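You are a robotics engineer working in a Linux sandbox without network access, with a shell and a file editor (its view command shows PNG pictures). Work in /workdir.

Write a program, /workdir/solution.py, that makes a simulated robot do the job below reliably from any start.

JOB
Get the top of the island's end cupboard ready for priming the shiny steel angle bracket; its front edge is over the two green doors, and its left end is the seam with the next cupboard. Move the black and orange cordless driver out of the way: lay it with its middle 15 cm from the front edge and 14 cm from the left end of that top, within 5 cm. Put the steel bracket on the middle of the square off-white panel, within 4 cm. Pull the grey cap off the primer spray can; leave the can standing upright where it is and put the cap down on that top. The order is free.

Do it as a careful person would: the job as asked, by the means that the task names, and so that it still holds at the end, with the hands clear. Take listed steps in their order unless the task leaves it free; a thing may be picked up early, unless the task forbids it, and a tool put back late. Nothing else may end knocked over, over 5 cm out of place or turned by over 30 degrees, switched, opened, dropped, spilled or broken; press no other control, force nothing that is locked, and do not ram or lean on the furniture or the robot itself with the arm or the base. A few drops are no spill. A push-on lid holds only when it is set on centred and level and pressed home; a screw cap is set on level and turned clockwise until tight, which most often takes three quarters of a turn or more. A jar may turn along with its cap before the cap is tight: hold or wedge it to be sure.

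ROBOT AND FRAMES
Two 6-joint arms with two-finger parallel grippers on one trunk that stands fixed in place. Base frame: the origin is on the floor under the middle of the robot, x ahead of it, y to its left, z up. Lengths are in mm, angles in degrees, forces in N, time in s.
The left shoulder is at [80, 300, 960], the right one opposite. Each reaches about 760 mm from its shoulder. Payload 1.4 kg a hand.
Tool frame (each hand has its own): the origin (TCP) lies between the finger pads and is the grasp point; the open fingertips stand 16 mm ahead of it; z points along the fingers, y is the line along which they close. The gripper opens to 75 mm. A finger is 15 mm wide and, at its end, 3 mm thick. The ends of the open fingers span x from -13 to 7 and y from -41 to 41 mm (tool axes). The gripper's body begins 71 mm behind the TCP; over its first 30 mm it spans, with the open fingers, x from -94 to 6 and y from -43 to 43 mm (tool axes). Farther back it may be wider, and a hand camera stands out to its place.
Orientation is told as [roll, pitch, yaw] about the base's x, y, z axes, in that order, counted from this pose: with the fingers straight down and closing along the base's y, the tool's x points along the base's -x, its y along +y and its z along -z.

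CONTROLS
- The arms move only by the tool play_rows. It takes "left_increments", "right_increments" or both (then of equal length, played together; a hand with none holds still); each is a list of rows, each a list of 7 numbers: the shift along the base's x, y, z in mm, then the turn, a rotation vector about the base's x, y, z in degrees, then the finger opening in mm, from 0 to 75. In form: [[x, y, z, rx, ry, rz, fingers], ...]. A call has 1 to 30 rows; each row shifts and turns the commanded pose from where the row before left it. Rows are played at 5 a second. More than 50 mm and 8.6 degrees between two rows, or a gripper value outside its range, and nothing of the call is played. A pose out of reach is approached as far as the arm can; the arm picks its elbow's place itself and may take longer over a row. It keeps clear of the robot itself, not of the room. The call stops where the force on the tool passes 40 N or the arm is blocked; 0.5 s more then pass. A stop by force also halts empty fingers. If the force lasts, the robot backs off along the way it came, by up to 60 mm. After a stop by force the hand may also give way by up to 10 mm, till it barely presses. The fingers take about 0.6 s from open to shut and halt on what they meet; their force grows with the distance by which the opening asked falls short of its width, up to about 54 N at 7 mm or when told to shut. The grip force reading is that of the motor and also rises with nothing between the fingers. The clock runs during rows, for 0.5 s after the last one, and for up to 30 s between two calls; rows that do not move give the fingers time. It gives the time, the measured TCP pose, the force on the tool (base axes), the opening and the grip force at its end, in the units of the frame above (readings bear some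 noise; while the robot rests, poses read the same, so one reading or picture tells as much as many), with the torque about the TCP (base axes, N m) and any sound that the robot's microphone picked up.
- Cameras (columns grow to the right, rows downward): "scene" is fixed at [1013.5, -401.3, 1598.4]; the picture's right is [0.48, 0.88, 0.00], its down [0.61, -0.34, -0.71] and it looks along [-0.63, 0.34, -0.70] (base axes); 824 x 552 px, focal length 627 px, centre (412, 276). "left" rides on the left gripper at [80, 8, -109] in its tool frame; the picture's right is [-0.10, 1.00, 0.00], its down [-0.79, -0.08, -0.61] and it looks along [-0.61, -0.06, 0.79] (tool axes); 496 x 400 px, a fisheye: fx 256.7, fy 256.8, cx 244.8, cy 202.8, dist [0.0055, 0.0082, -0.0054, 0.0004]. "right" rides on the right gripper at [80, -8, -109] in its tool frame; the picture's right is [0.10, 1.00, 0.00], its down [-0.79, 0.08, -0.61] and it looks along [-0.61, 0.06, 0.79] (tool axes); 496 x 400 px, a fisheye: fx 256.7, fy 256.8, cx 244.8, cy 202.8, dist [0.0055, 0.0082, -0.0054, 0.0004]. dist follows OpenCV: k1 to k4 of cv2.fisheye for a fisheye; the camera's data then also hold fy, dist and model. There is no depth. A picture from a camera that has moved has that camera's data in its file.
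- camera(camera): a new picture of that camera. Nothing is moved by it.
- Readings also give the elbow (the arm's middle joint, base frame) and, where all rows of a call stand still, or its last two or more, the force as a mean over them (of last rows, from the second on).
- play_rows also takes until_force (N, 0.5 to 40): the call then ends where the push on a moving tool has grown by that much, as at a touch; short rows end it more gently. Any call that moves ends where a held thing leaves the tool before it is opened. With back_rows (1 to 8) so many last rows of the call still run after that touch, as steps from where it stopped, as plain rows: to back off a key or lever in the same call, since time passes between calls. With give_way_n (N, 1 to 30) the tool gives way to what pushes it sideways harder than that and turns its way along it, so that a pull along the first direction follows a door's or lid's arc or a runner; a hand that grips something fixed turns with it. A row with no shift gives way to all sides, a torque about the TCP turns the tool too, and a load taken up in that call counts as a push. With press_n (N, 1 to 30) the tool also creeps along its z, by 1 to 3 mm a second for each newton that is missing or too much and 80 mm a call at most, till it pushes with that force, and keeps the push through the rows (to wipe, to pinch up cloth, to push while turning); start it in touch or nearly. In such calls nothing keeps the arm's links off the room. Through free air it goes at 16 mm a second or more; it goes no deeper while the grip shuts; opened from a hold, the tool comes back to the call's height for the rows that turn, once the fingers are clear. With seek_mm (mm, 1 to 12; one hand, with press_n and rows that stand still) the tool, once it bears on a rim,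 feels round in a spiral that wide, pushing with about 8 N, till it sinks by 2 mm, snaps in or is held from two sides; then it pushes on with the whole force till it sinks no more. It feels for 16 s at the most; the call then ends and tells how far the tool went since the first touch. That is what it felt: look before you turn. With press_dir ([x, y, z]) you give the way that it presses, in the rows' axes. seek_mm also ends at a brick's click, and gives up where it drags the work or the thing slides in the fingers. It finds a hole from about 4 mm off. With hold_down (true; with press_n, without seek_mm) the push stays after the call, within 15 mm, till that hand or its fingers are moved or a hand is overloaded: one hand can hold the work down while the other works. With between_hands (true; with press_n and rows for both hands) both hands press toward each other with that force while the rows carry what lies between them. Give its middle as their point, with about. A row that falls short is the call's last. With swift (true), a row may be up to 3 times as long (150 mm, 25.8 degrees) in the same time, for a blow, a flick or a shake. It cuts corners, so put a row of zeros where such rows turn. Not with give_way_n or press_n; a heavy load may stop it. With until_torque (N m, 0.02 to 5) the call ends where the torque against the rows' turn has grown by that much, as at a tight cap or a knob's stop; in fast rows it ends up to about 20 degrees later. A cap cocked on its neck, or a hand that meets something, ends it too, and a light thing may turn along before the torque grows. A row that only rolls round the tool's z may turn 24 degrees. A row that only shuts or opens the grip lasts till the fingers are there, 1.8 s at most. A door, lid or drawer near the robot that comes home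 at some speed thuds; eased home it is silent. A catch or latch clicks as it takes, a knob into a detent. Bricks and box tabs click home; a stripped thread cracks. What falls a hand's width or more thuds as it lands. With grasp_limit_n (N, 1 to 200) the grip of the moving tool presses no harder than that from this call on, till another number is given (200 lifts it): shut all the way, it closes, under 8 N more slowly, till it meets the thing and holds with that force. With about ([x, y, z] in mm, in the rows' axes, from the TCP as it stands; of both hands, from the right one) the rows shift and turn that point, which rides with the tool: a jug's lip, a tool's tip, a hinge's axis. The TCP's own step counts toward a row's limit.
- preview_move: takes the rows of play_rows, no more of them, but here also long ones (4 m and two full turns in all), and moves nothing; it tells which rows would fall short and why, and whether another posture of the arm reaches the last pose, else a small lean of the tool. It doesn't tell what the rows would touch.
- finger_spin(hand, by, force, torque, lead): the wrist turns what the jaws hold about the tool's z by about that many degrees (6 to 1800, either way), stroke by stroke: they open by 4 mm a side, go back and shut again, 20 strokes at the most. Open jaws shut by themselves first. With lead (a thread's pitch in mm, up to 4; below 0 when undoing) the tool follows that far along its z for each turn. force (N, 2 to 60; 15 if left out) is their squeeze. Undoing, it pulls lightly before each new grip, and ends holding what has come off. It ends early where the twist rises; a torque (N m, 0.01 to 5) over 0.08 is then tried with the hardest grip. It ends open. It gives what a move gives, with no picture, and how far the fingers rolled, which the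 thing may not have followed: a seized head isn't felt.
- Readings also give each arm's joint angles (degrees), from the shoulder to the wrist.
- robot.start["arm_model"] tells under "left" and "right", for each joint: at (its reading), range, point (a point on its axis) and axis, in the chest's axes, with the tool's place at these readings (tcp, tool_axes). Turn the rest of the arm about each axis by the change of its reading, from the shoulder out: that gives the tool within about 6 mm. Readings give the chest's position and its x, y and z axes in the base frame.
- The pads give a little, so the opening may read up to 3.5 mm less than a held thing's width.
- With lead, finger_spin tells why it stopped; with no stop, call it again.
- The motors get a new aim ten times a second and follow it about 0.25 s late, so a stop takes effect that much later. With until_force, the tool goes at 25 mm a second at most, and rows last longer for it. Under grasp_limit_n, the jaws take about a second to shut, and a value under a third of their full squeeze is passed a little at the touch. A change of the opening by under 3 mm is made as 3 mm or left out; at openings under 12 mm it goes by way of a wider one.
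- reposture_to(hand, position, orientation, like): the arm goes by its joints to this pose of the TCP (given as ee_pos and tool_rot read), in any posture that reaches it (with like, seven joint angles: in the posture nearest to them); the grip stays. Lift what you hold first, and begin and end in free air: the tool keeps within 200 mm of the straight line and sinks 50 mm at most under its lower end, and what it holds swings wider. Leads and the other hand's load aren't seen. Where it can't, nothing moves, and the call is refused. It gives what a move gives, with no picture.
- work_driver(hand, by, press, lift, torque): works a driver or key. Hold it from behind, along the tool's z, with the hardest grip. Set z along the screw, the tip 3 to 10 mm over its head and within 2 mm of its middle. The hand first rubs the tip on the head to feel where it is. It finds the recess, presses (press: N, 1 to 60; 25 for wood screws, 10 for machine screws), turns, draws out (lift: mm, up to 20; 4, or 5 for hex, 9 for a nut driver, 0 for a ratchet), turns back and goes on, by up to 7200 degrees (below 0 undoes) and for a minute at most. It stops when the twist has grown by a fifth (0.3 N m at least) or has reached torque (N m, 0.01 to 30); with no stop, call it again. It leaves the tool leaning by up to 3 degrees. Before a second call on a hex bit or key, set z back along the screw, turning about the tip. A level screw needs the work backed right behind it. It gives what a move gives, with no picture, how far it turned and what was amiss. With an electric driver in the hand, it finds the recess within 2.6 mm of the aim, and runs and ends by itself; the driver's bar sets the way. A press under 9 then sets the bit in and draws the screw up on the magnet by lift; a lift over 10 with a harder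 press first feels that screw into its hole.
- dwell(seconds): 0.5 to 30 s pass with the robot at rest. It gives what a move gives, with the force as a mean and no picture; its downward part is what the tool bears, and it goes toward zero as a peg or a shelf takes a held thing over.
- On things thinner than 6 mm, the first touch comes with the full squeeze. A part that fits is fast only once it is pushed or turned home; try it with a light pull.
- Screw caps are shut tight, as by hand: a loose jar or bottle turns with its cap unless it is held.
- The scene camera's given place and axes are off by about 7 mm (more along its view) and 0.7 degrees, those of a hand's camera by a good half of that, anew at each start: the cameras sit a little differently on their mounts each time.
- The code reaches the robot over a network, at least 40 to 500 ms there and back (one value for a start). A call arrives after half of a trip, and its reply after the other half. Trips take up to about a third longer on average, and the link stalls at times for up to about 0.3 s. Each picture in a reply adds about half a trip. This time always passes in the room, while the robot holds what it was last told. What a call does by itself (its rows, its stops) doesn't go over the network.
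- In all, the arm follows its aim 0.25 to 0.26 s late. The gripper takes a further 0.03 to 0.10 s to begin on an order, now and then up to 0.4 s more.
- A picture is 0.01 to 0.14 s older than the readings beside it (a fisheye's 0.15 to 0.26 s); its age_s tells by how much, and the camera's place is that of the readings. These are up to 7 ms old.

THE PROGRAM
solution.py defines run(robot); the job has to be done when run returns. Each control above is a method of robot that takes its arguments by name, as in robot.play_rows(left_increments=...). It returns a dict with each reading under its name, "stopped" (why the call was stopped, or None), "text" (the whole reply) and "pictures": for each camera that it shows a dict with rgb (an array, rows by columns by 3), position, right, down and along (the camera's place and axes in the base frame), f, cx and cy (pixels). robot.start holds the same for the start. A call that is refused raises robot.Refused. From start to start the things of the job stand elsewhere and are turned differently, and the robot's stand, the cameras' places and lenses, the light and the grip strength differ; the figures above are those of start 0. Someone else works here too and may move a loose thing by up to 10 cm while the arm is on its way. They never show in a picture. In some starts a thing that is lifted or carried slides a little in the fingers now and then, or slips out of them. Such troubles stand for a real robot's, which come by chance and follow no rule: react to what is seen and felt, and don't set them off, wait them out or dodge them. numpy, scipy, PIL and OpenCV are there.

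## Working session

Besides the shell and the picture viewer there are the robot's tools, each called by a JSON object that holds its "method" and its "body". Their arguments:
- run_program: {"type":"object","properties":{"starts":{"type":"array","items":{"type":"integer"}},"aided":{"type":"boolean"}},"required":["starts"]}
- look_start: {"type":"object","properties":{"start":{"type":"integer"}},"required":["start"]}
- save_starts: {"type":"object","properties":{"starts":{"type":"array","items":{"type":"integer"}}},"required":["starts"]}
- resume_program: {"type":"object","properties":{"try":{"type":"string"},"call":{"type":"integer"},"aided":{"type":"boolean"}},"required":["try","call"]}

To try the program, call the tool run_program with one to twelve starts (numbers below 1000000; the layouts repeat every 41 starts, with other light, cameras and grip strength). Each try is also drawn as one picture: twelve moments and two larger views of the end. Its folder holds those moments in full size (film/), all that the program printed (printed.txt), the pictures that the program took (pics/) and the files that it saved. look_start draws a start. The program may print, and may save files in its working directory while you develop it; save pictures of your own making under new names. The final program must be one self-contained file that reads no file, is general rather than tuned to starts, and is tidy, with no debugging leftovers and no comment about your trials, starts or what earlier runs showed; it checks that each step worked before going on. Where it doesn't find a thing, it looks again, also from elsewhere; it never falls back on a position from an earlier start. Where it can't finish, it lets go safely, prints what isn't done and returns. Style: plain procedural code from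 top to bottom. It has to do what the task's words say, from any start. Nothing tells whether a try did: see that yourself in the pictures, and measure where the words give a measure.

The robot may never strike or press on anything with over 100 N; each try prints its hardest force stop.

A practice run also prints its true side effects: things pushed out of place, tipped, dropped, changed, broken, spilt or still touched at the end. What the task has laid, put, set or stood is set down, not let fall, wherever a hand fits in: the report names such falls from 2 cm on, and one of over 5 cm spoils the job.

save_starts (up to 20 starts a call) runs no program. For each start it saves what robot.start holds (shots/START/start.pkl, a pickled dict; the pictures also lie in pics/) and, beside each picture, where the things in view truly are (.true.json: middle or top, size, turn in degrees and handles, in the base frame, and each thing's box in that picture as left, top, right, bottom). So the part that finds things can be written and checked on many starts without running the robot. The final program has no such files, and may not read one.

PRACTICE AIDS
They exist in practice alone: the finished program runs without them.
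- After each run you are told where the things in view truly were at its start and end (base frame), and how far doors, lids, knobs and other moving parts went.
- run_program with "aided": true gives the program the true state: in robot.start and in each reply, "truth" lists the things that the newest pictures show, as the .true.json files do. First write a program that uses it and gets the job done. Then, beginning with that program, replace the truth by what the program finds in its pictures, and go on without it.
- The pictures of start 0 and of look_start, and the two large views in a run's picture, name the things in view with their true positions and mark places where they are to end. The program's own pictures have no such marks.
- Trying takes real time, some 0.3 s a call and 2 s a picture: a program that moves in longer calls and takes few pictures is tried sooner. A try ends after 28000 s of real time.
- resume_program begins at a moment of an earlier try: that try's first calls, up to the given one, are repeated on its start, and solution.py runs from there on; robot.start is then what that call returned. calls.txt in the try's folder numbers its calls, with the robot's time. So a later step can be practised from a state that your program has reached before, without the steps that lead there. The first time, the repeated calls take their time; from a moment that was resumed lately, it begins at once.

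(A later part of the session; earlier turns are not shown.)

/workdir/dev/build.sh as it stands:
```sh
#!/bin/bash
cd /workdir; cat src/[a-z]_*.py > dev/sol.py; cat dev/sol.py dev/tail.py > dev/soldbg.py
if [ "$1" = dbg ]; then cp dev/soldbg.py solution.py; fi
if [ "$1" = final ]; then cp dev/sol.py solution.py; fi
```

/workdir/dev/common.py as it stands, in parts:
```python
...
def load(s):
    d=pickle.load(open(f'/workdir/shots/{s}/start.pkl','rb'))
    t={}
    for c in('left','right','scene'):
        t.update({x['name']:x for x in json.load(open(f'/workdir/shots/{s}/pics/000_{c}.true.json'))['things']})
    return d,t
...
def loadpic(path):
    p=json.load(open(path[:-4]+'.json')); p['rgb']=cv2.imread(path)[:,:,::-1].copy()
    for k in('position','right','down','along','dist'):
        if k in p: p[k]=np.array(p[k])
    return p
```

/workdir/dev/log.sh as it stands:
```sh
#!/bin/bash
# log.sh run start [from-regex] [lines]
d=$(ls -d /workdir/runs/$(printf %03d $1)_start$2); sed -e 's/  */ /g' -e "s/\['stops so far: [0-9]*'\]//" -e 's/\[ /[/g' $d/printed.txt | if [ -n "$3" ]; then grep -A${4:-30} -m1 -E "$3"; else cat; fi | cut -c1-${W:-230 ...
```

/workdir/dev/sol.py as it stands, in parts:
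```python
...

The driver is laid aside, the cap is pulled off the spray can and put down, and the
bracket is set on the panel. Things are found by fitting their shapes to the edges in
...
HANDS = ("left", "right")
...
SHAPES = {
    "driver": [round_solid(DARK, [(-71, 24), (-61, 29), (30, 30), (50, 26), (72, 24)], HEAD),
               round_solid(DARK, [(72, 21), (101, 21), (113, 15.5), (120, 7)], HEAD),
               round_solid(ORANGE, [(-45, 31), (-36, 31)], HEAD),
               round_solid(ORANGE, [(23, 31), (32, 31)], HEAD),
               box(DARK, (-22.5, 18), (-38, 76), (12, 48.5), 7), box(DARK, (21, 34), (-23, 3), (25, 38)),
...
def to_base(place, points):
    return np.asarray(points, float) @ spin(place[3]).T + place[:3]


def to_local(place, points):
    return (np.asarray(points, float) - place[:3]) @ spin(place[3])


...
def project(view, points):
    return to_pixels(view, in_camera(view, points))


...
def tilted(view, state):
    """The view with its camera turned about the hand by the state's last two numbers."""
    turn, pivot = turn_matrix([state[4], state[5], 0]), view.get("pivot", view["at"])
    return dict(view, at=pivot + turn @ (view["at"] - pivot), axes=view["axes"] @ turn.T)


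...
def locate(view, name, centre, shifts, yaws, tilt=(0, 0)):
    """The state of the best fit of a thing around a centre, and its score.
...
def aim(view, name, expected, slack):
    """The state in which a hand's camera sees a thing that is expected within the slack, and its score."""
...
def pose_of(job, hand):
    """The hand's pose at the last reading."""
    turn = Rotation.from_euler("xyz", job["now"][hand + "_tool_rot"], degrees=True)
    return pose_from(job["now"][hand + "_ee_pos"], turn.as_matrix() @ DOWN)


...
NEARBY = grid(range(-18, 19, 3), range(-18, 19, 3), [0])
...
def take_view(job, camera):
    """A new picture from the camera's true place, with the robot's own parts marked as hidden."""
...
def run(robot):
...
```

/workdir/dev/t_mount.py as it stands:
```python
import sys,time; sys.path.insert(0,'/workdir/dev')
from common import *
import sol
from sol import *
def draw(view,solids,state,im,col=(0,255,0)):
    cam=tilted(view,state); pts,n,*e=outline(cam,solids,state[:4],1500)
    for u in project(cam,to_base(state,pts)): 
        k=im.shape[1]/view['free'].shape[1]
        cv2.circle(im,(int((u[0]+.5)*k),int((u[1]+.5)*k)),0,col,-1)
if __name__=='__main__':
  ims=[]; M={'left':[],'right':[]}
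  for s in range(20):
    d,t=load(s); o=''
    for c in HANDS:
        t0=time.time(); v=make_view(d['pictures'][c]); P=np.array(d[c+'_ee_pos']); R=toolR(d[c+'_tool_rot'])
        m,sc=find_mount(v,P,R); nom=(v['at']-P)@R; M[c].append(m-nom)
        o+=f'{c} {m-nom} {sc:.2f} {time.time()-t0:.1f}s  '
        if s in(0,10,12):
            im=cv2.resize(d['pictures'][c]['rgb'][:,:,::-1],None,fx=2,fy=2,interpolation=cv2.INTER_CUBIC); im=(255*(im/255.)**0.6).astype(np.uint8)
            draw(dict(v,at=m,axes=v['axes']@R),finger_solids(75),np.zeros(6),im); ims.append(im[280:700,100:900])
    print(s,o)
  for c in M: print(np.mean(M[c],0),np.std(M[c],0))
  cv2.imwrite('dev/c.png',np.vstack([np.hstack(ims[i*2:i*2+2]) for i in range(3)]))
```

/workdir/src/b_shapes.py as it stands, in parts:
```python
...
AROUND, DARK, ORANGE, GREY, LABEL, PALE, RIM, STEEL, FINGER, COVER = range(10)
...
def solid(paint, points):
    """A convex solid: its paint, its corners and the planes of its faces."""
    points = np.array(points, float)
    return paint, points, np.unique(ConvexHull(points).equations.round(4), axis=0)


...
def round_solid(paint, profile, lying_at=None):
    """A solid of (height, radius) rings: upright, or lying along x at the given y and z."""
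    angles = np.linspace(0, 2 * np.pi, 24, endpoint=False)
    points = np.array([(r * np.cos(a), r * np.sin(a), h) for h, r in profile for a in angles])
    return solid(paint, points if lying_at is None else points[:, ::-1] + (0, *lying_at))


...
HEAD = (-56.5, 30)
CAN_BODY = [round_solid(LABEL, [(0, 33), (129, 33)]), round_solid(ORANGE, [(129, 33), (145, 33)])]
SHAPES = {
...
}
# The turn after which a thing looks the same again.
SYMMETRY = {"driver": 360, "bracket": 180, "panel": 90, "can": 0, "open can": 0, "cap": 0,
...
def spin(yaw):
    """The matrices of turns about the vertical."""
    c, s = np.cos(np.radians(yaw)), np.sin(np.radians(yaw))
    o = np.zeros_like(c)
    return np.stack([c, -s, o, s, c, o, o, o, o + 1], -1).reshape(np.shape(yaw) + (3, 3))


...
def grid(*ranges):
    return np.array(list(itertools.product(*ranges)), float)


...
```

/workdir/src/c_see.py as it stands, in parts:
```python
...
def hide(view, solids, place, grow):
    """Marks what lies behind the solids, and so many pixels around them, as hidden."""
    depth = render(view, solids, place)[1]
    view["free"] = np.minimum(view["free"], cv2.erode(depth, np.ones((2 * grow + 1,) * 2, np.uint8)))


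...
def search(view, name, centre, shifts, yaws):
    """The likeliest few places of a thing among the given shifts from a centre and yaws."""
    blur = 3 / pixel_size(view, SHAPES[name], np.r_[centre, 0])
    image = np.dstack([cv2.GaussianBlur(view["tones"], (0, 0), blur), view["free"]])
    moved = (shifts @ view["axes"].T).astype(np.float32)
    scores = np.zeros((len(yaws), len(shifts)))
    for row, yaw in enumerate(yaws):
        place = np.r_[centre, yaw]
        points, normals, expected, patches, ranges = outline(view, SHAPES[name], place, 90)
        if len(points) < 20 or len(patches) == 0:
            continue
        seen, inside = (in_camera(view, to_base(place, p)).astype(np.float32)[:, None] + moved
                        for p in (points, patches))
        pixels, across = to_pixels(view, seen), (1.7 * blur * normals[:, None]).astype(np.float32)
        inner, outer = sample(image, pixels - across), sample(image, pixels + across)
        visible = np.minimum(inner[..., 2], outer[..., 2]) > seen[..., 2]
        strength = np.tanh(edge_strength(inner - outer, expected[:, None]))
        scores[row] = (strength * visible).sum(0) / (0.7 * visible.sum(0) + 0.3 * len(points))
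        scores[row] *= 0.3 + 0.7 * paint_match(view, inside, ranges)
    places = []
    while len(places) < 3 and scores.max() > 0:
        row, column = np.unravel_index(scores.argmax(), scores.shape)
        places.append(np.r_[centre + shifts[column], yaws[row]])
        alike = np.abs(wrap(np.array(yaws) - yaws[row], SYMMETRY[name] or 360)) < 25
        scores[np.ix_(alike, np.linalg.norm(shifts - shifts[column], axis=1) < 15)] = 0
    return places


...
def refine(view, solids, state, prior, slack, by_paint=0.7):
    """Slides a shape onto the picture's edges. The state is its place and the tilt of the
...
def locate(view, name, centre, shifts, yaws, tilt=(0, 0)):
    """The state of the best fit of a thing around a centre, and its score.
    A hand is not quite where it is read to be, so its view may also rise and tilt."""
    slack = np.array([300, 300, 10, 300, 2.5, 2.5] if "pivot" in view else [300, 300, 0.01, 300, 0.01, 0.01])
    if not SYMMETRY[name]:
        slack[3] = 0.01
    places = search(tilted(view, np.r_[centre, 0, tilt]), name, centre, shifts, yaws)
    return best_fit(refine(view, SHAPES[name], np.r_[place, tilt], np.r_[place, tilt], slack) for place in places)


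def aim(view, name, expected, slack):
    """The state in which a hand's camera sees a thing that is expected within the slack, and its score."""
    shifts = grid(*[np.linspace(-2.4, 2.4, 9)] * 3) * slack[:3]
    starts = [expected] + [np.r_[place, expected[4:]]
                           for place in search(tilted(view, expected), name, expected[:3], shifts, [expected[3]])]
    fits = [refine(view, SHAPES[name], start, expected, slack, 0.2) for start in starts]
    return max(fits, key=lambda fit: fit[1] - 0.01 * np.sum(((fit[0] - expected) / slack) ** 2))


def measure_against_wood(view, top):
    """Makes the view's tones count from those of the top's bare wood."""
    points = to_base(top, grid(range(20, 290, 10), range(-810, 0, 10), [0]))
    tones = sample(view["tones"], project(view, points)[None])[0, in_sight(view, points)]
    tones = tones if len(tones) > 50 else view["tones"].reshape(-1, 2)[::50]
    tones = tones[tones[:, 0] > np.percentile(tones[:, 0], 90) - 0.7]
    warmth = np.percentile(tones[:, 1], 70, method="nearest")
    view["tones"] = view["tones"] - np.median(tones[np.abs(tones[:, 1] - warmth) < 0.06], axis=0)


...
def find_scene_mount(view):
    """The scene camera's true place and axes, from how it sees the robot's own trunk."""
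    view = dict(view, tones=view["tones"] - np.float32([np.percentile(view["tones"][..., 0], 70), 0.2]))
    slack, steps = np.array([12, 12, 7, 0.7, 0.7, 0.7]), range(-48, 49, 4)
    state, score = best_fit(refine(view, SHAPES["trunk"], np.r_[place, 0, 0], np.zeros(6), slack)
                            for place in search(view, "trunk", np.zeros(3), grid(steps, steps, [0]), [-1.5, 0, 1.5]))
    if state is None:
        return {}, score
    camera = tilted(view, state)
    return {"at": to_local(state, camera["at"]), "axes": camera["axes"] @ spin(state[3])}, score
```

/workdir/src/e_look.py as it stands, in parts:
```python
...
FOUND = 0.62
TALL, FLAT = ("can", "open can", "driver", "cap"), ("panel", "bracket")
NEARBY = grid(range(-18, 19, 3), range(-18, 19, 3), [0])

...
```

```bash
cd /workdir && cat > dev/replay.py <<'EOF'
"""Recorded views of a run."""
import sys,time; sys.path.insert(0,'/workdir/dev')
from common import loadpic,glob,pickle,os,json
import numpy as np, cv2, sol
from sol import *
from t_mount import draw
np.set_printoptions(precision=1,suppress=True,linewidth=200)
class Rb:
    def __init__(s,path): s.path=path
    def camera(s,camera): return {'pictures':{camera:loadpic(s.path)}}
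def views(run,start):
    d=f'/workdir/runs/{int(run):03d}_start{start}'; out={}
    pics=[p for p in sorted(glob.glob(d+'/pics/*.png')) if not os.path.basename(p).startswith('000')]
    mounts=pickle.load(open(d+'/mounts.pkl','rb')); f=open(d+'/views.pkl','rb')
    while True:
        try: n,cam,now,things,load=pickle.load(f)
        except EOFError: break
        assert cam in pics[n-1]
        out[n]=(cam,{'robot':Rb(pics[n-1]),'now':now,'things':things,'load':load,'mounts':mounts,'gripped':{},'grips':{}})
    return out
def picture(job,view,shade=True):
    im=loadpic(job['robot'].path)['rgb'][:,:,::-1].copy()
    if shade: im[view['free']<(130 if 'pivot' in view else 800)]//=2
    return im
def others(job,v,name,base,st,im):
    for o in job['things']:
        if o in SHAPES and o not in(name,'trunk'):
            p=job['things'][o]; q=np.r_[to_base(st,to_local(base,p[:3])),p[3]+st[3]-base[3],st[4:]]
            try: draw(v,SHAPES[o],q,im,(0,0,255))
            except Exception as e: pass
EOF
cat > dev/t_aim.py <<'EOF'
from replay import *
ims=[]
for (r,s,ns,name) in [(8,3,(14,16),'can'),(8,2,(14,),'can')]:
    V=views(r,s); exp=None
    for n in ns:
        cam,job=V[n]; v=take_view(job,cam); t0=time.time()
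        if exp is None: exp=np.r_[job['things'][name],0,0]; base=exp; slack=np.array([8,8,7,4,3,3.])
        st,sc=aim(v,name,exp,slack); print(n,cam,name,pose_of(job,cam),st-base,'%.2f %.1fs'%(sc,time.time()-t0))
        exp=st; slack=np.array([4,4,3,2,1,1.])
        im=cv2.resize(picture(job,v),None,fx=1.3,fy=1.3); draw(v,SHAPES[name],st,im); others(job,v,name,base,st,im); ims.append(im)
cv2.imwrite('dev/c.png',np.hstack(ims))
EOF
python dev/t_aim.py; dev/log.sh 8 2 | grep "hand look" | head -7
```

```text
14 right can [ 569.9  -98.9 1012.7   89.3   -0.    12. ] [-1.4 14.5 -9.8  2.2 -9.3  1.8] 0.80 0.3s
16 right can [571.6 -39.5 984.1  92.2  -3.2   2.8] [ 0.5 22.6  3.8  3.9 -9.9  1.5] 0.82 0.4s
14 left can [444.2  39.4 997.6 -49.1  -0.4   7.4] [ -0.6 -12.7  16.   -0.    5.1   5.3] 0.91 0.3s
 hand look 6 driver [390.5 97.3 877.7 342.1 1.2 2. ] [4. -11.1 7.7 0.2 1.2 2. ] 0.88
 hand look 8 driver [388.5 96.4 876.8 342.1 1.9 2.6] [-2. -0.9 -0.9 -0. 0.7 0.6] 0.84
 hand look 10 driver [388.9 96.4 878.1 342.2 1.7 2.6] [0.4 -0. 1.3 0.1 -0.1 -0. ] 0.82
 hand look 14 can [518.3 -57.2 886. -0. 5.1 5.3] [-0.6 -12.7 16. -0. 5.1 5.3] 0.91
 hand look 16 can [512.2 -57. 890.5 0.3 5.4 5.2] [-6.1 0.2 4.5 0.3 0.3 -0.1] 0.88
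 hand look 18 can [513.6 -57. 893.6 1. 6.1 4.7] [1.4 0. 3.1 0.7 0.8 -0.5] 0.87
 hand look 20 can [521. -51.2 866.7 -1.9 -1.7 2.6] [2.1 -6.7 -3.3 -1.9 -1.7 2.6] 0.92
```

View /workdir/dev/c.png

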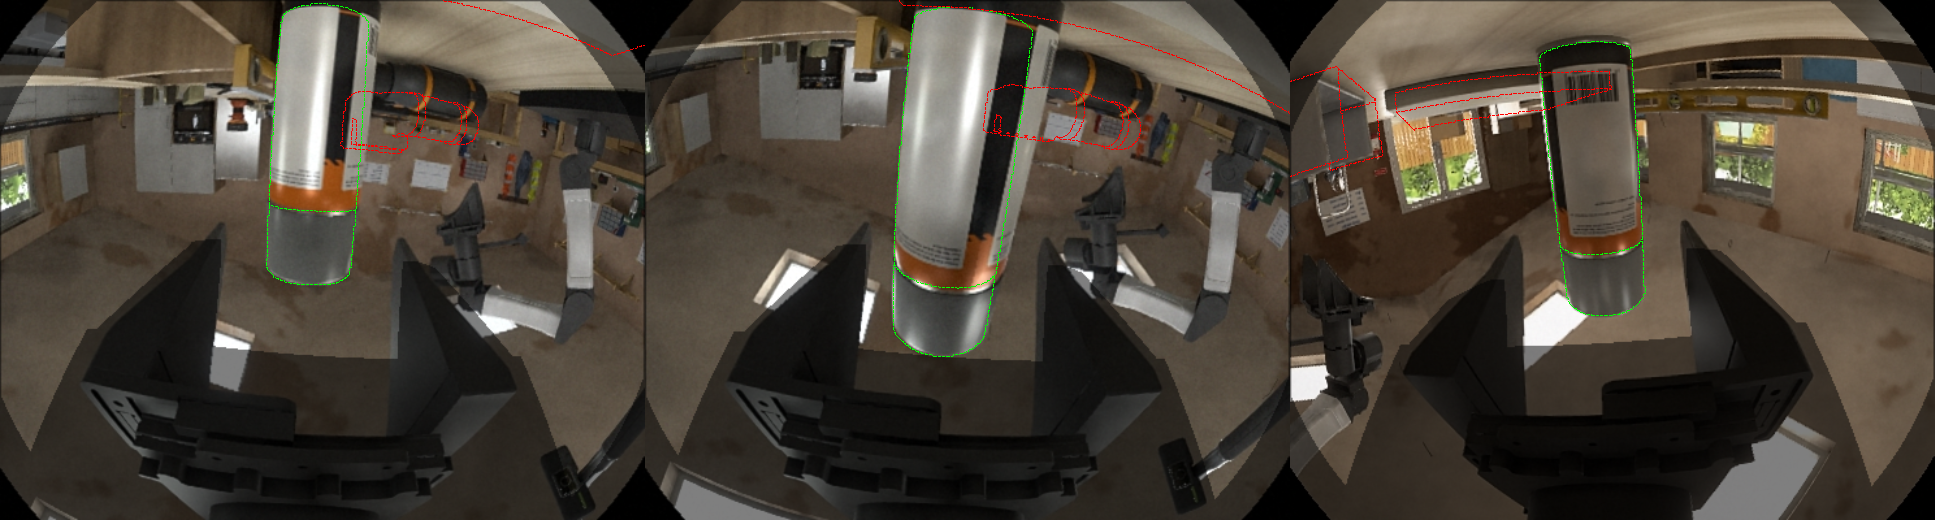

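```bash
cd /workdir && cat > dev/t_x.py <<'EOF'
from replay import *
ims=[]
for r,s,n,st in [(8,2,14,[518.3,-57.2,886,0,5.1,5.3]),(8,2,16,[512.2,-57,890.5,0,5.4,5.2])]:
    cam,job=views(r,s)[n]; v=take_view(job,cam); st=np.array(st,float); c=tilted(v,st)
    im=cv2.resize(picture(job,v,False),None,fx=3,fy=3,interpolation=cv2.INTER_CUBIC); im=(255*(im/255.)**0.7).astype(np.uint8)
    d=c['at'][:2]-st[:2]; a0=np.arctan2(d[1],d[0])
    for z in list(range(0,25,5))+list(range(110,156,5)):
        u=project(c,np.array([[st[0]+33*np.cos(a0+a),st[1]+33*np.sin(a0+a),st[2]+z] for a in (0,0.1)]))*3+1
        cv2.line(im,tuple(u[0].astype(int)),tuple(u[1].astype(int)),(0,255,0),1); cv2.putText(im,str(z),tuple(u[1].astype(int)+(4,3)),0,0.33,(0,255,0))
    ims.append(im[:850,500:1000])
cv2.imwrite('dev/c.png',np.hstack(ims))
EOF
python dev/t_x.py
```

```text
(no output)
```

View /workdir/dev/c.png

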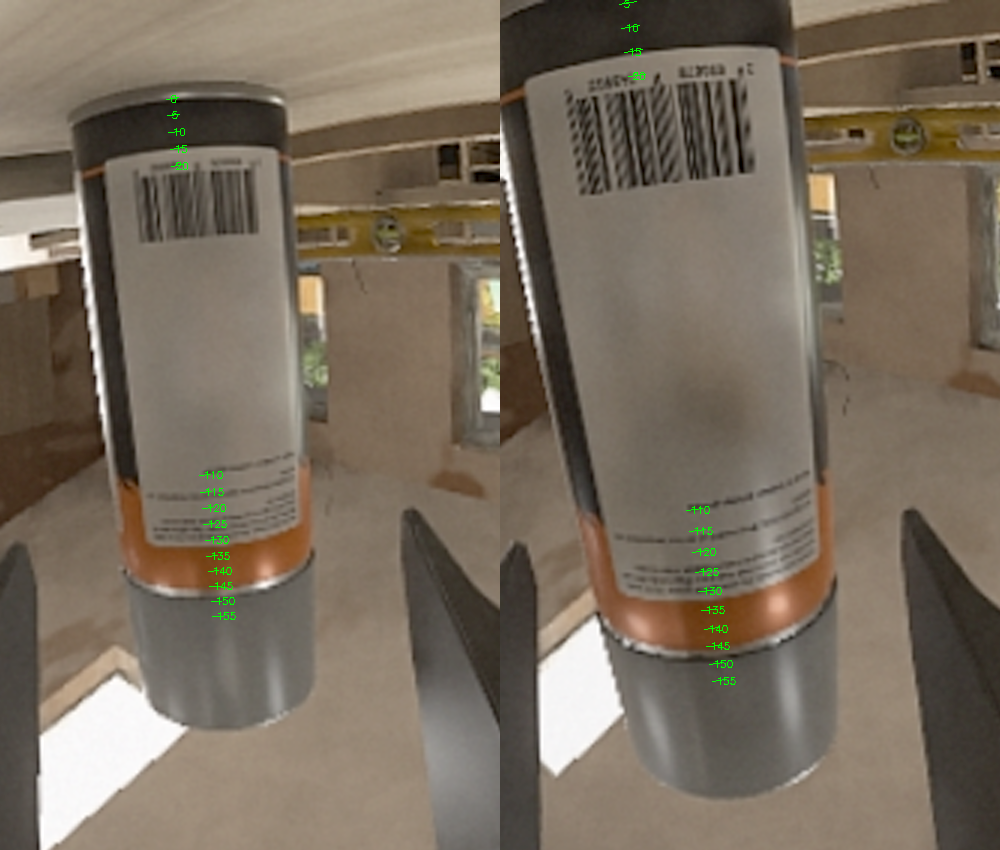

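```bash
cd /workdir && python - <<'EOF'
import json
for t in json.load(open('shots/0/pics/000_scene.true.json'))['things']:
    if t['name'] in('spray can','lid'): print(t)
def sub(path, old, new):
    s=open(path).read(); assert s.count(old)==1,(path,old,s.count(old)); open(path,'w').write(s.replace(old,new))
sub('src/b_shapes.py','''CAN_BODY = [round_solid(LABEL, [(0, 33), (129, 33)]), round_solid(ORANGE, [(129, 33), (145, 33)])]''',
'''CAN_BODY = [round_solid(paint, [(low, 32.3), (high, 32.3)])
            for paint, low, high in ((DARK, 3.5, 17), (LABEL, 17, 130), (ORANGE, 130, 146))]''')
s=open('src/c_see.py').read()
a=s.index('def aim('); b=s.index('def measure_against_wood')
s=s[:a]+'''def aim(view, name, things, expected, slack, tilts):
    """The state in which a hand's camera sees a thing that is expected within the slack, and its score.
    The other things in view tell how the hand is turned; the thing itself then tells its place."""
    place, others = things[name], set(things) & set(TALL + FLAT) - {name}
    together = SHAPES[name] + [solid(paint, to_local(place, to_base(things[other], points)))
                               for other in sorted(others) for paint, points, _ in SHAPES[other]]
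    shifts = grid(*[np.linspace(-2.4, 2.4, 11)] * 3) * slack[:3]
    starts = []
    for tilt in expected[4:] + tilts:
        found, score = search(tilted(view, np.r_[expected[:4], tilt]), name, expected[:3], shifts, [expected[3]])[0]
        starts.append((np.r_[found, tilt], score))
    starts = [expected] + [start for start, _ in sorted(starts, key=lambda start: -start[1])[:5]]
    state = max((refine(view, together, start, expected, slack, 0.2) for start in starts),
                key=lambda fit: fit[1] - 0.004 * np.sum(((fit[0] - expected) / slack) ** 2))[0]
    for other in others & set(TALL):
        hide(view, SHAPES[other], things[other], 5)
    return refine(view, SHAPES[name], state, state, np.array([3, 3, 3, 2, 0.2, 0.2]), 0.2)


'''+s[b:]
s=s.replace('''    """The likeliest few places of a thing among the given shifts from a centre and yaws."""''','''    """The three likeliest places of a thing among the given shifts from a centre and yaws, with scores."""''')
s=s.replace('''    while len(places) < 3 and scores.max() > 0:''','''    while not places or (len(places) < 3 and scores.max() > 0):''')
s=s.replace('''places.append(np.r_[centre + shifts[column], yaws[row]])''','''places.append((np.r_[centre + shifts[column], yaws[row]], scores.max()))''')
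s=s.replace('''slack) for place in places)''','''slack)
                    for place, _ in places)''')
s=s.replace('''for place in search(view, "trunk"''','''for place, _ in search(view, "trunk"''')
open('src/c_see.py','w').write(s)
sub('src/e_look.py','''TALL, FLAT = ("can", "open can", "driver", "cap"), ("panel", "bracket")
''','')
sub('src/b_shapes.py','''# The turn after which''','''TALL, FLAT = ("can", "open can", "driver", "cap"), ("panel", "bracket")
# The turn after which''')
EOF
dev/build.sh
cat > dev/t_aim.py <<'EOF'
from replay import *
import re
def looks(r,s):
    """groups of (view numbers, name, grip yaw) from the log"""
    out=[]
    for l in open(f'/workdir/runs/{r:03d}_start{s}/printed.txt'):
        if ' TAKE ' in l: out.append([])
        m=re.match(r'\s+hand look (\d+) (\w+)',l)
        if m: out[-1].append((int(m[1]),m[2]))
    return [g for g in out if g]
if __name__=='__main__':
  ims=[]
  for r,s,k in [tuple(map(int,a.split(','))) for a in sys.argv[1:]]:
    V=views(r,s)
    for g in looks(r,s)[:k]:
        exp=None; o=''
        for n,name in g:
            cam,job=V[n]; v=take_view(job,cam); t0=time.time(); p=pose_of(job,cam)
            if exp is None: exp=np.r_[job['things'][name],0,0]; base=exp; slack=np.array([10,10,10,4,4,4.]); tilts=grid((-5,0,5),(-5,0,5)); o=f'{r},{s} {n:2d} {cam[0]} {name:7s} dip {p[5]:2.0f}'
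            else: slack=np.array([4,4,4,2,1.2,1.2]); tilts=np.zeros((1,2))
            st,sc=aim(v,name,job['things'],exp,slack,tilts); d=st-base; R=spin(p[3])
            a=d[:3]@R; t=np.r_[d[4:],0]@R
            o+=' | %5.1f %5.1f %5.1f  y%4.1f r%4.1f p%4.1f %.2f'%(*a,d[3],t[0],t[1],sc)
            if exp is base:
                im=picture(job,v); draw(v,SHAPES[name],st,im); others(job,v,name,base,st,im); ims.append(im[:300]); o+=' %.0fs'%(time.time()-t0)
            exp=st
        print(o)
  ims=(ims+[ims[0]*0]*3)[:min(20,(len(ims)+3)//4*4)]
  cv2.imwrite('dev/c.png',np.vstack([np.hstack(ims[i:i+4]) for i in range(0,len(ims),4)]))
EOF
python dev/t_aim.py 7,0,5 8,1,3 8,2,3 8,3,6 8,4,3
```

```text
{'name': 'spray can', 'centre': [576.0, -17.0, 959.0], 'size': [66.0, 66.0, 179.0], 'yaw': -80.0, 'tilt': 0, 'foot_top_z': [870.0, 1048.0], 'box': [485, 294, 545, 382]}
{'name': 'lid', 'centre': [576.0, -17.0, 1043.0], 'size': [66.0, 66.0, 51.0], 'yaw': -80.0, 'tilt': 0, 'foot_top_z': [1017.0, 1068.0], 'box': [495, 248, 551, 311]}
7,0  6 l driver  dip 82 |   0.1  -0.8   1.5  y-0.4 r 0.2 p 0.8 0.87 2s |   0.7  -0.7   1.5  y-0.4 r 0.2 p 0.7 0.83 |   1.0  -1.0   2.2  y-0.5 r 0.2 p 0.7 0.82
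7,0 14 r can     dip 12 |  -0.7   1.0 -12.0  y 4.4 r-1.4 p-2.2 0.93 1s |   2.1  -5.2 -11.6  y 3.7 r-0.9 p-3.4 0.75
7,0 19 r can     dip 12 |  -2.2   2.0  -8.7  y 3.4 r-1.9 p-1.6 0.94 1s |  -2.2  -1.7  -8.8  y 2.5 r-1.8 p-1.9 0.91 |  -2.9  -3.6  -9.7  y 3.6 r-1.8 p-2.2 0.80
7,0 25 l can     dip 26 |  -6.0  -3.5   0.8  y-0.3 r-0.6 p 1.2 0.78 1s |  -5.7  -3.1   0.4  y 0.2 r-0.4 p 1.3 0.73 |  -4.9  -2.4  -0.1  y-0.7 r-0.6 p 1.6 0.68
7,0 33 r bracket dip 50 |   5.0  -2.3 -10.6  y 2.3 r 0.1 p-5.3 0.89 1s |   5.2  -2.7  -9.3  y 2.4 r-1.1 p-5.4 0.87 |   3.8  -3.1  -8.2  y 2.0 r-1.3 p-5.3 0.85
8,1  6 l driver  dip 81 |   2.7  -1.7   2.1  y-3.2 r 1.2 p 1.3 0.84 2s |   2.6  -1.3   2.0  y-3.3 r 1.4 p 1.8 0.82 |   2.0  -1.4   1.7  y-3.3 r 1.1 p 1.6 0.80
8,1 14 r can     dip 12 |   9.8  -4.3  -0.3  y 0.1 r 5.6 p 0.0 0.94 1s |  10.8  -4.0   2.6  y 0.2 r 5.3 p 0.0 0.89 |  11.1  -2.4   3.3  y-1.2 r 5.2 p-0.8 0.81
8,1 20 l can     dip 18 |  -3.5  -3.4   0.4  y-2.5 r-2.0 p 1.1 0.72 1s |  -5.0  -2.5  -1.1  y-2.2 r-2.4 p 1.5 0.71 |  -2.0  -0.8  -1.1  y-2.9 r-2.4 p 1.1 0.67
8,2  6 l driver  dip 81 |   9.2   6.0   7.3  y 0.2 r-3.0 p 0.6 0.84 1s |  10.7   5.7   7.0  y 0.3 r-3.4 p 0.9 0.84 |  10.6   5.9   8.0  y 0.3 r-3.0 p 0.7 0.80
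8,2 14 l can     dip  7 |   4.4  -8.5  20.7  y-0.6 r-0.6 p 3.9 0.90 1s |   3.1 -12.6  21.6  y-1.5 r-0.7 p 4.5 0.90 |   2.5 -11.7  22.2  y-0.3 r-0.3 p 4.6 0.89
8,2 20 r can     dip 41 |  -2.0  -4.2   1.2  y 0.5 r 2.0 p-0.3 0.92 1s |  -1.9  -5.1   1.1  y 0.3 r 2.1 p 0.6 0.89 |  -1.7  -5.4   0.7  y 0.3 r 1.9 p 1.6 0.87
8,3  6 l driver  dip 82 |   0.5   1.2   3.6  y-0.7 r 0.2 p 0.6 0.87 1s |   0.3   1.1   2.7  y-0.8 r 0.3 p 1.4 0.84 |   1.1   0.8   2.3  y-0.7 r 0.0 p 1.0 0.80
8,3 14 r can     dip 12 |   2.1   2.1   0.8  y 0.8 r 0.7 p 0.8 0.92 1s |   2.1   1.4   1.1  y 2.5 r 0.4 p 0.6 0.92
8,3 19 r can     dip 12 |   2.3   2.5   0.4  y 1.2 r 0.7 p 0.9 0.92 1s |   2.4   1.5   0.8  y 1.5 r 0.4 p 0.5 0.92
8,3 24 r bracket dip 50 |   7.8   3.1  -1.2  y 1.3 r-0.3 p-0.4 0.86 1s |   7.7   1.8  -0.9  y 1.5 r-0.6 p-0.4 0.87 |   8.3   2.6  -1.1  y 2.3 r-0.8 p-0.5 0.88
8,3 32 l can     dip  7 |   2.0  -2.4   1.1  y 0.5 r-0.2 p 1.4 0.91 1s |   1.2  -1.8   2.4  y 0.1 r-0.2 p 1.1 0.90 |   1.9  -2.3   2.5  y 0.5 r-0.3 p 0.9 0.86
8,3 38 r can     dip 18 |  -4.1   0.3   1.3  y 0.2 r-0.4 p 0.0 0.82 1s |  -1.9   0.7   0.6  y 0.5 r 0.3 p 0.9 0.83 |  -0.6   0.2   0.3  y-0.1 r 0.2 p 0.9 0.83
8,4  6 l driver  dip 81 |   4.7   1.1   5.0  y-2.8 r-0.6 p-0.1 0.86 1s |   4.8   1.5   5.8  y-2.8 r-0.6 p-0.1 0.81 |   3.9   1.9   5.4  y-2.6 r-0.5 p-0.1 0.83
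8,4 14 l can     dip  7 |   3.5  -1.3   5.4  y-0.8 r-2.8 p 1.1 0.88 3s |   3.7  -3.8   6.7  y-1.1 r-2.8 p 1.4 0.86 |   3.5  -3.4   7.2  y-0.9 r-2.6 p 1.2 0.80
8,4 20 r can     dip 34 |  -0.5   1.1   1.2  y 0.3 r 0.3 p 1.0 0.89 1s |  -2.4   0.0   2.0  y 0.6 r 0.1 p 1.4 0.86 |  -1.4  -0.1   0.9  y 1.0 r-0.1 p 1.2 0.81
```

View /workdir/dev/c.png

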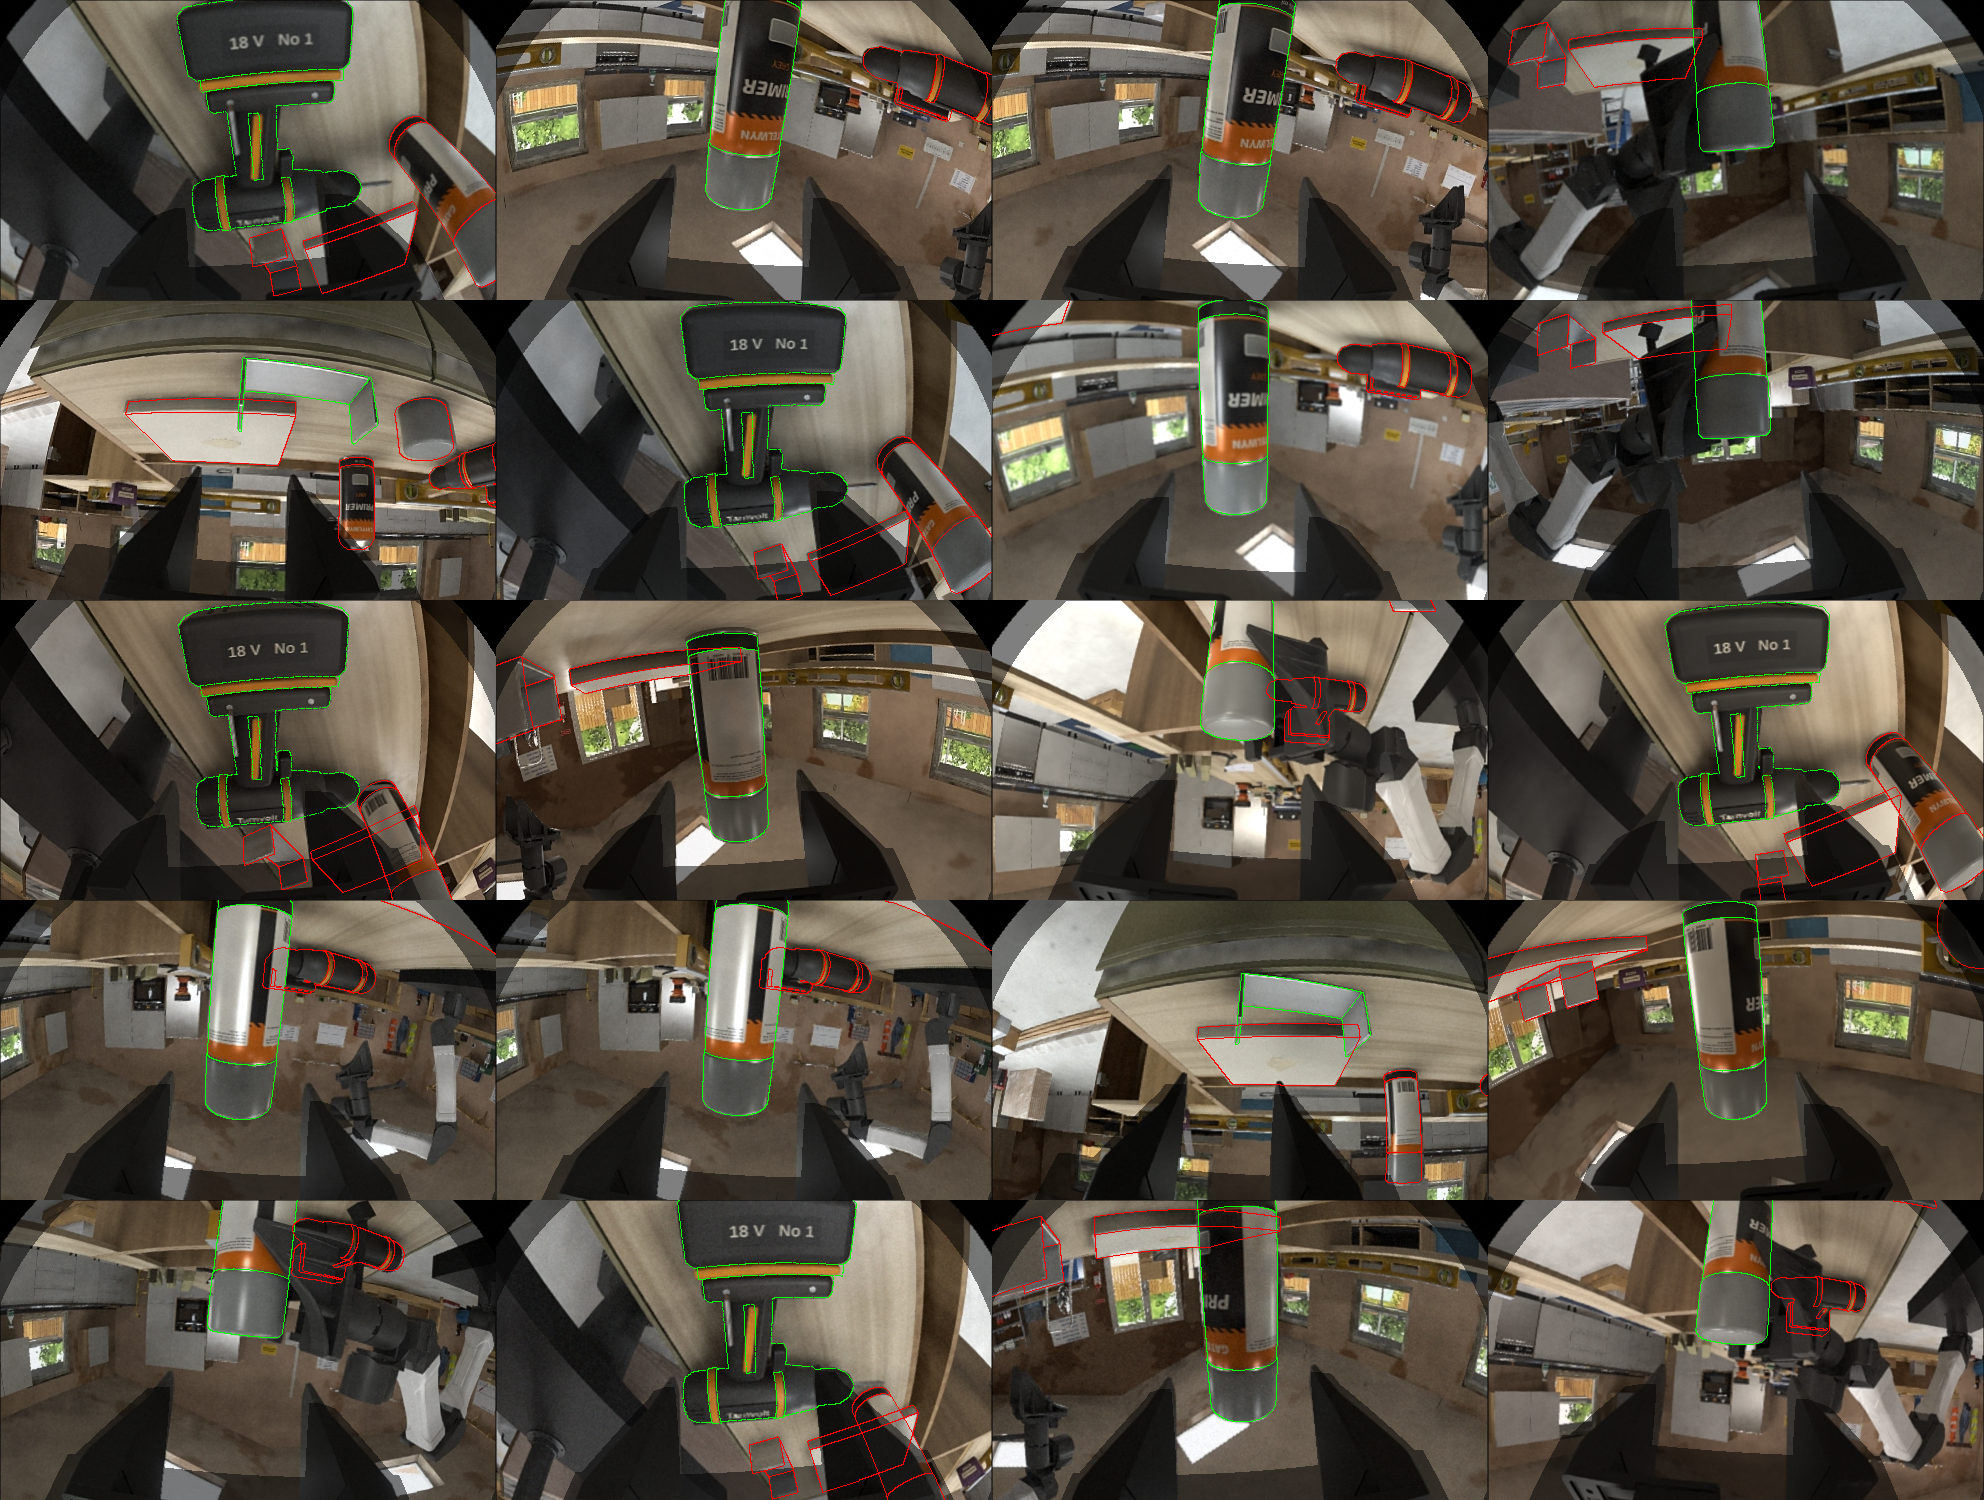

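```bash
cd /workdir && cat > dev/t_x.py <<'EOF'
from replay import *
ims=[]
END={(7,0):dict(bracket=(498,-258,87),can=(571,-13),cap=(362,-12)),(8,1):dict(bracket=(536,-292,95),can=(579,-26)),(8,2):dict(bracket=(521,-221,101),can=(519,-83)),(8,3):dict(bracket=(506,-212,78),can=(572,4)),(8,4):dict(bracket=(523,-276,91),can=(531,-141),cap=(401,-90))}
for (r,s),e in END.items():
    V=views(r,s); ns=[n for n in V if V[n][0]=='scene' and all(V[n][1]['now'][h+'_ee_pos'][0]<240 for h in HANDS)]
    for n in (ns[0],ns[-1]):
        cam,job=V[n]; v=take_view(job,cam); o=f'{r} {s} {n}'
        c=np.r_[e['can'],870.] if n==ns[-1] else job['things']['can'][:3]
        for name in('can','open can'):
            st,sc=locate(v,name,c,NEARBY,[0]); o+=f'  {name} {st[:2]-c[:2]} {sc:.2f}'
        if n==ns[-1]:
            b=np.r_[e['bracket'][:2],888.]; st,sc=locate(v,'bracket',b,NEARBY,[e['bracket'][2]]); o+=f'  bracket {st[:2]-b[:2]} {st[3]:.0f} {sc:.2f}'
            for p,nm in((st,'bracket'),(np.r_[c,0,0,0],'open can')):
                im=cv2.resize(picture(job,v,False),None,fx=3,fy=3,interpolation=cv2.INTER_CUBIC); u=(project(v,p[:3]+(0,0,25 if nm=='bracket' else 100))*3).astype(int); im2=im.copy(); draw(v,SHAPES[nm],p,im2)
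                ims.append(im[u[1]-190:u[1]+190,u[0]-170:u[0]+170])
        print(o)
cv2.imwrite('dev/c.png',np.vstack([np.hstack(ims[0::2]),np.hstack(ims[1::2])]))
EOF
python dev/t_x.py
```

```text
7 0 4  can [ 0.8 -0.8] 0.89  open can [ 0.  -1.3] 0.66
7 0 39  can [ 1.9 -1.9] 0.43  open can [ 2.  -1.9] 0.83  bracket [ 0.4 -3.6] 89 0.69
8 1 4  can [ 0.5 -1.5] 0.91  open can [ 0.7 -1.6] 0.72
8 1 68  can [3.1 1. ] 0.48  open can [3.  1.3] 0.88  bracket [ 1.6 -1.6] 95 0.66
8 2 4  can [-0.3 -1.1] 0.93  open can [-0.5  0. ] 0.75
8 2 75  can [-4.1  4.6] 0.45  open can [-3.2  4.9] 0.78  bracket [-3.2  3.8] 101 0.70
8 3 4  can [-0.5 -0.7] 0.88  open can [-0.2 -0.1] 0.64
8 3 57  can [-0.1 -1.5] 0.60  open can [-0.1 -1. ] 0.65  bracket [-1.4 -0.7] 78 0.63
8 4 4  can [0.2 0.8] 0.88  open can [-0.4 -0.2] 0.70
8 4 60  can [1. 1.] 0.64  open can [1.1 1.3] 0.84  bracket [0.4 5.1] 92 0.58
```

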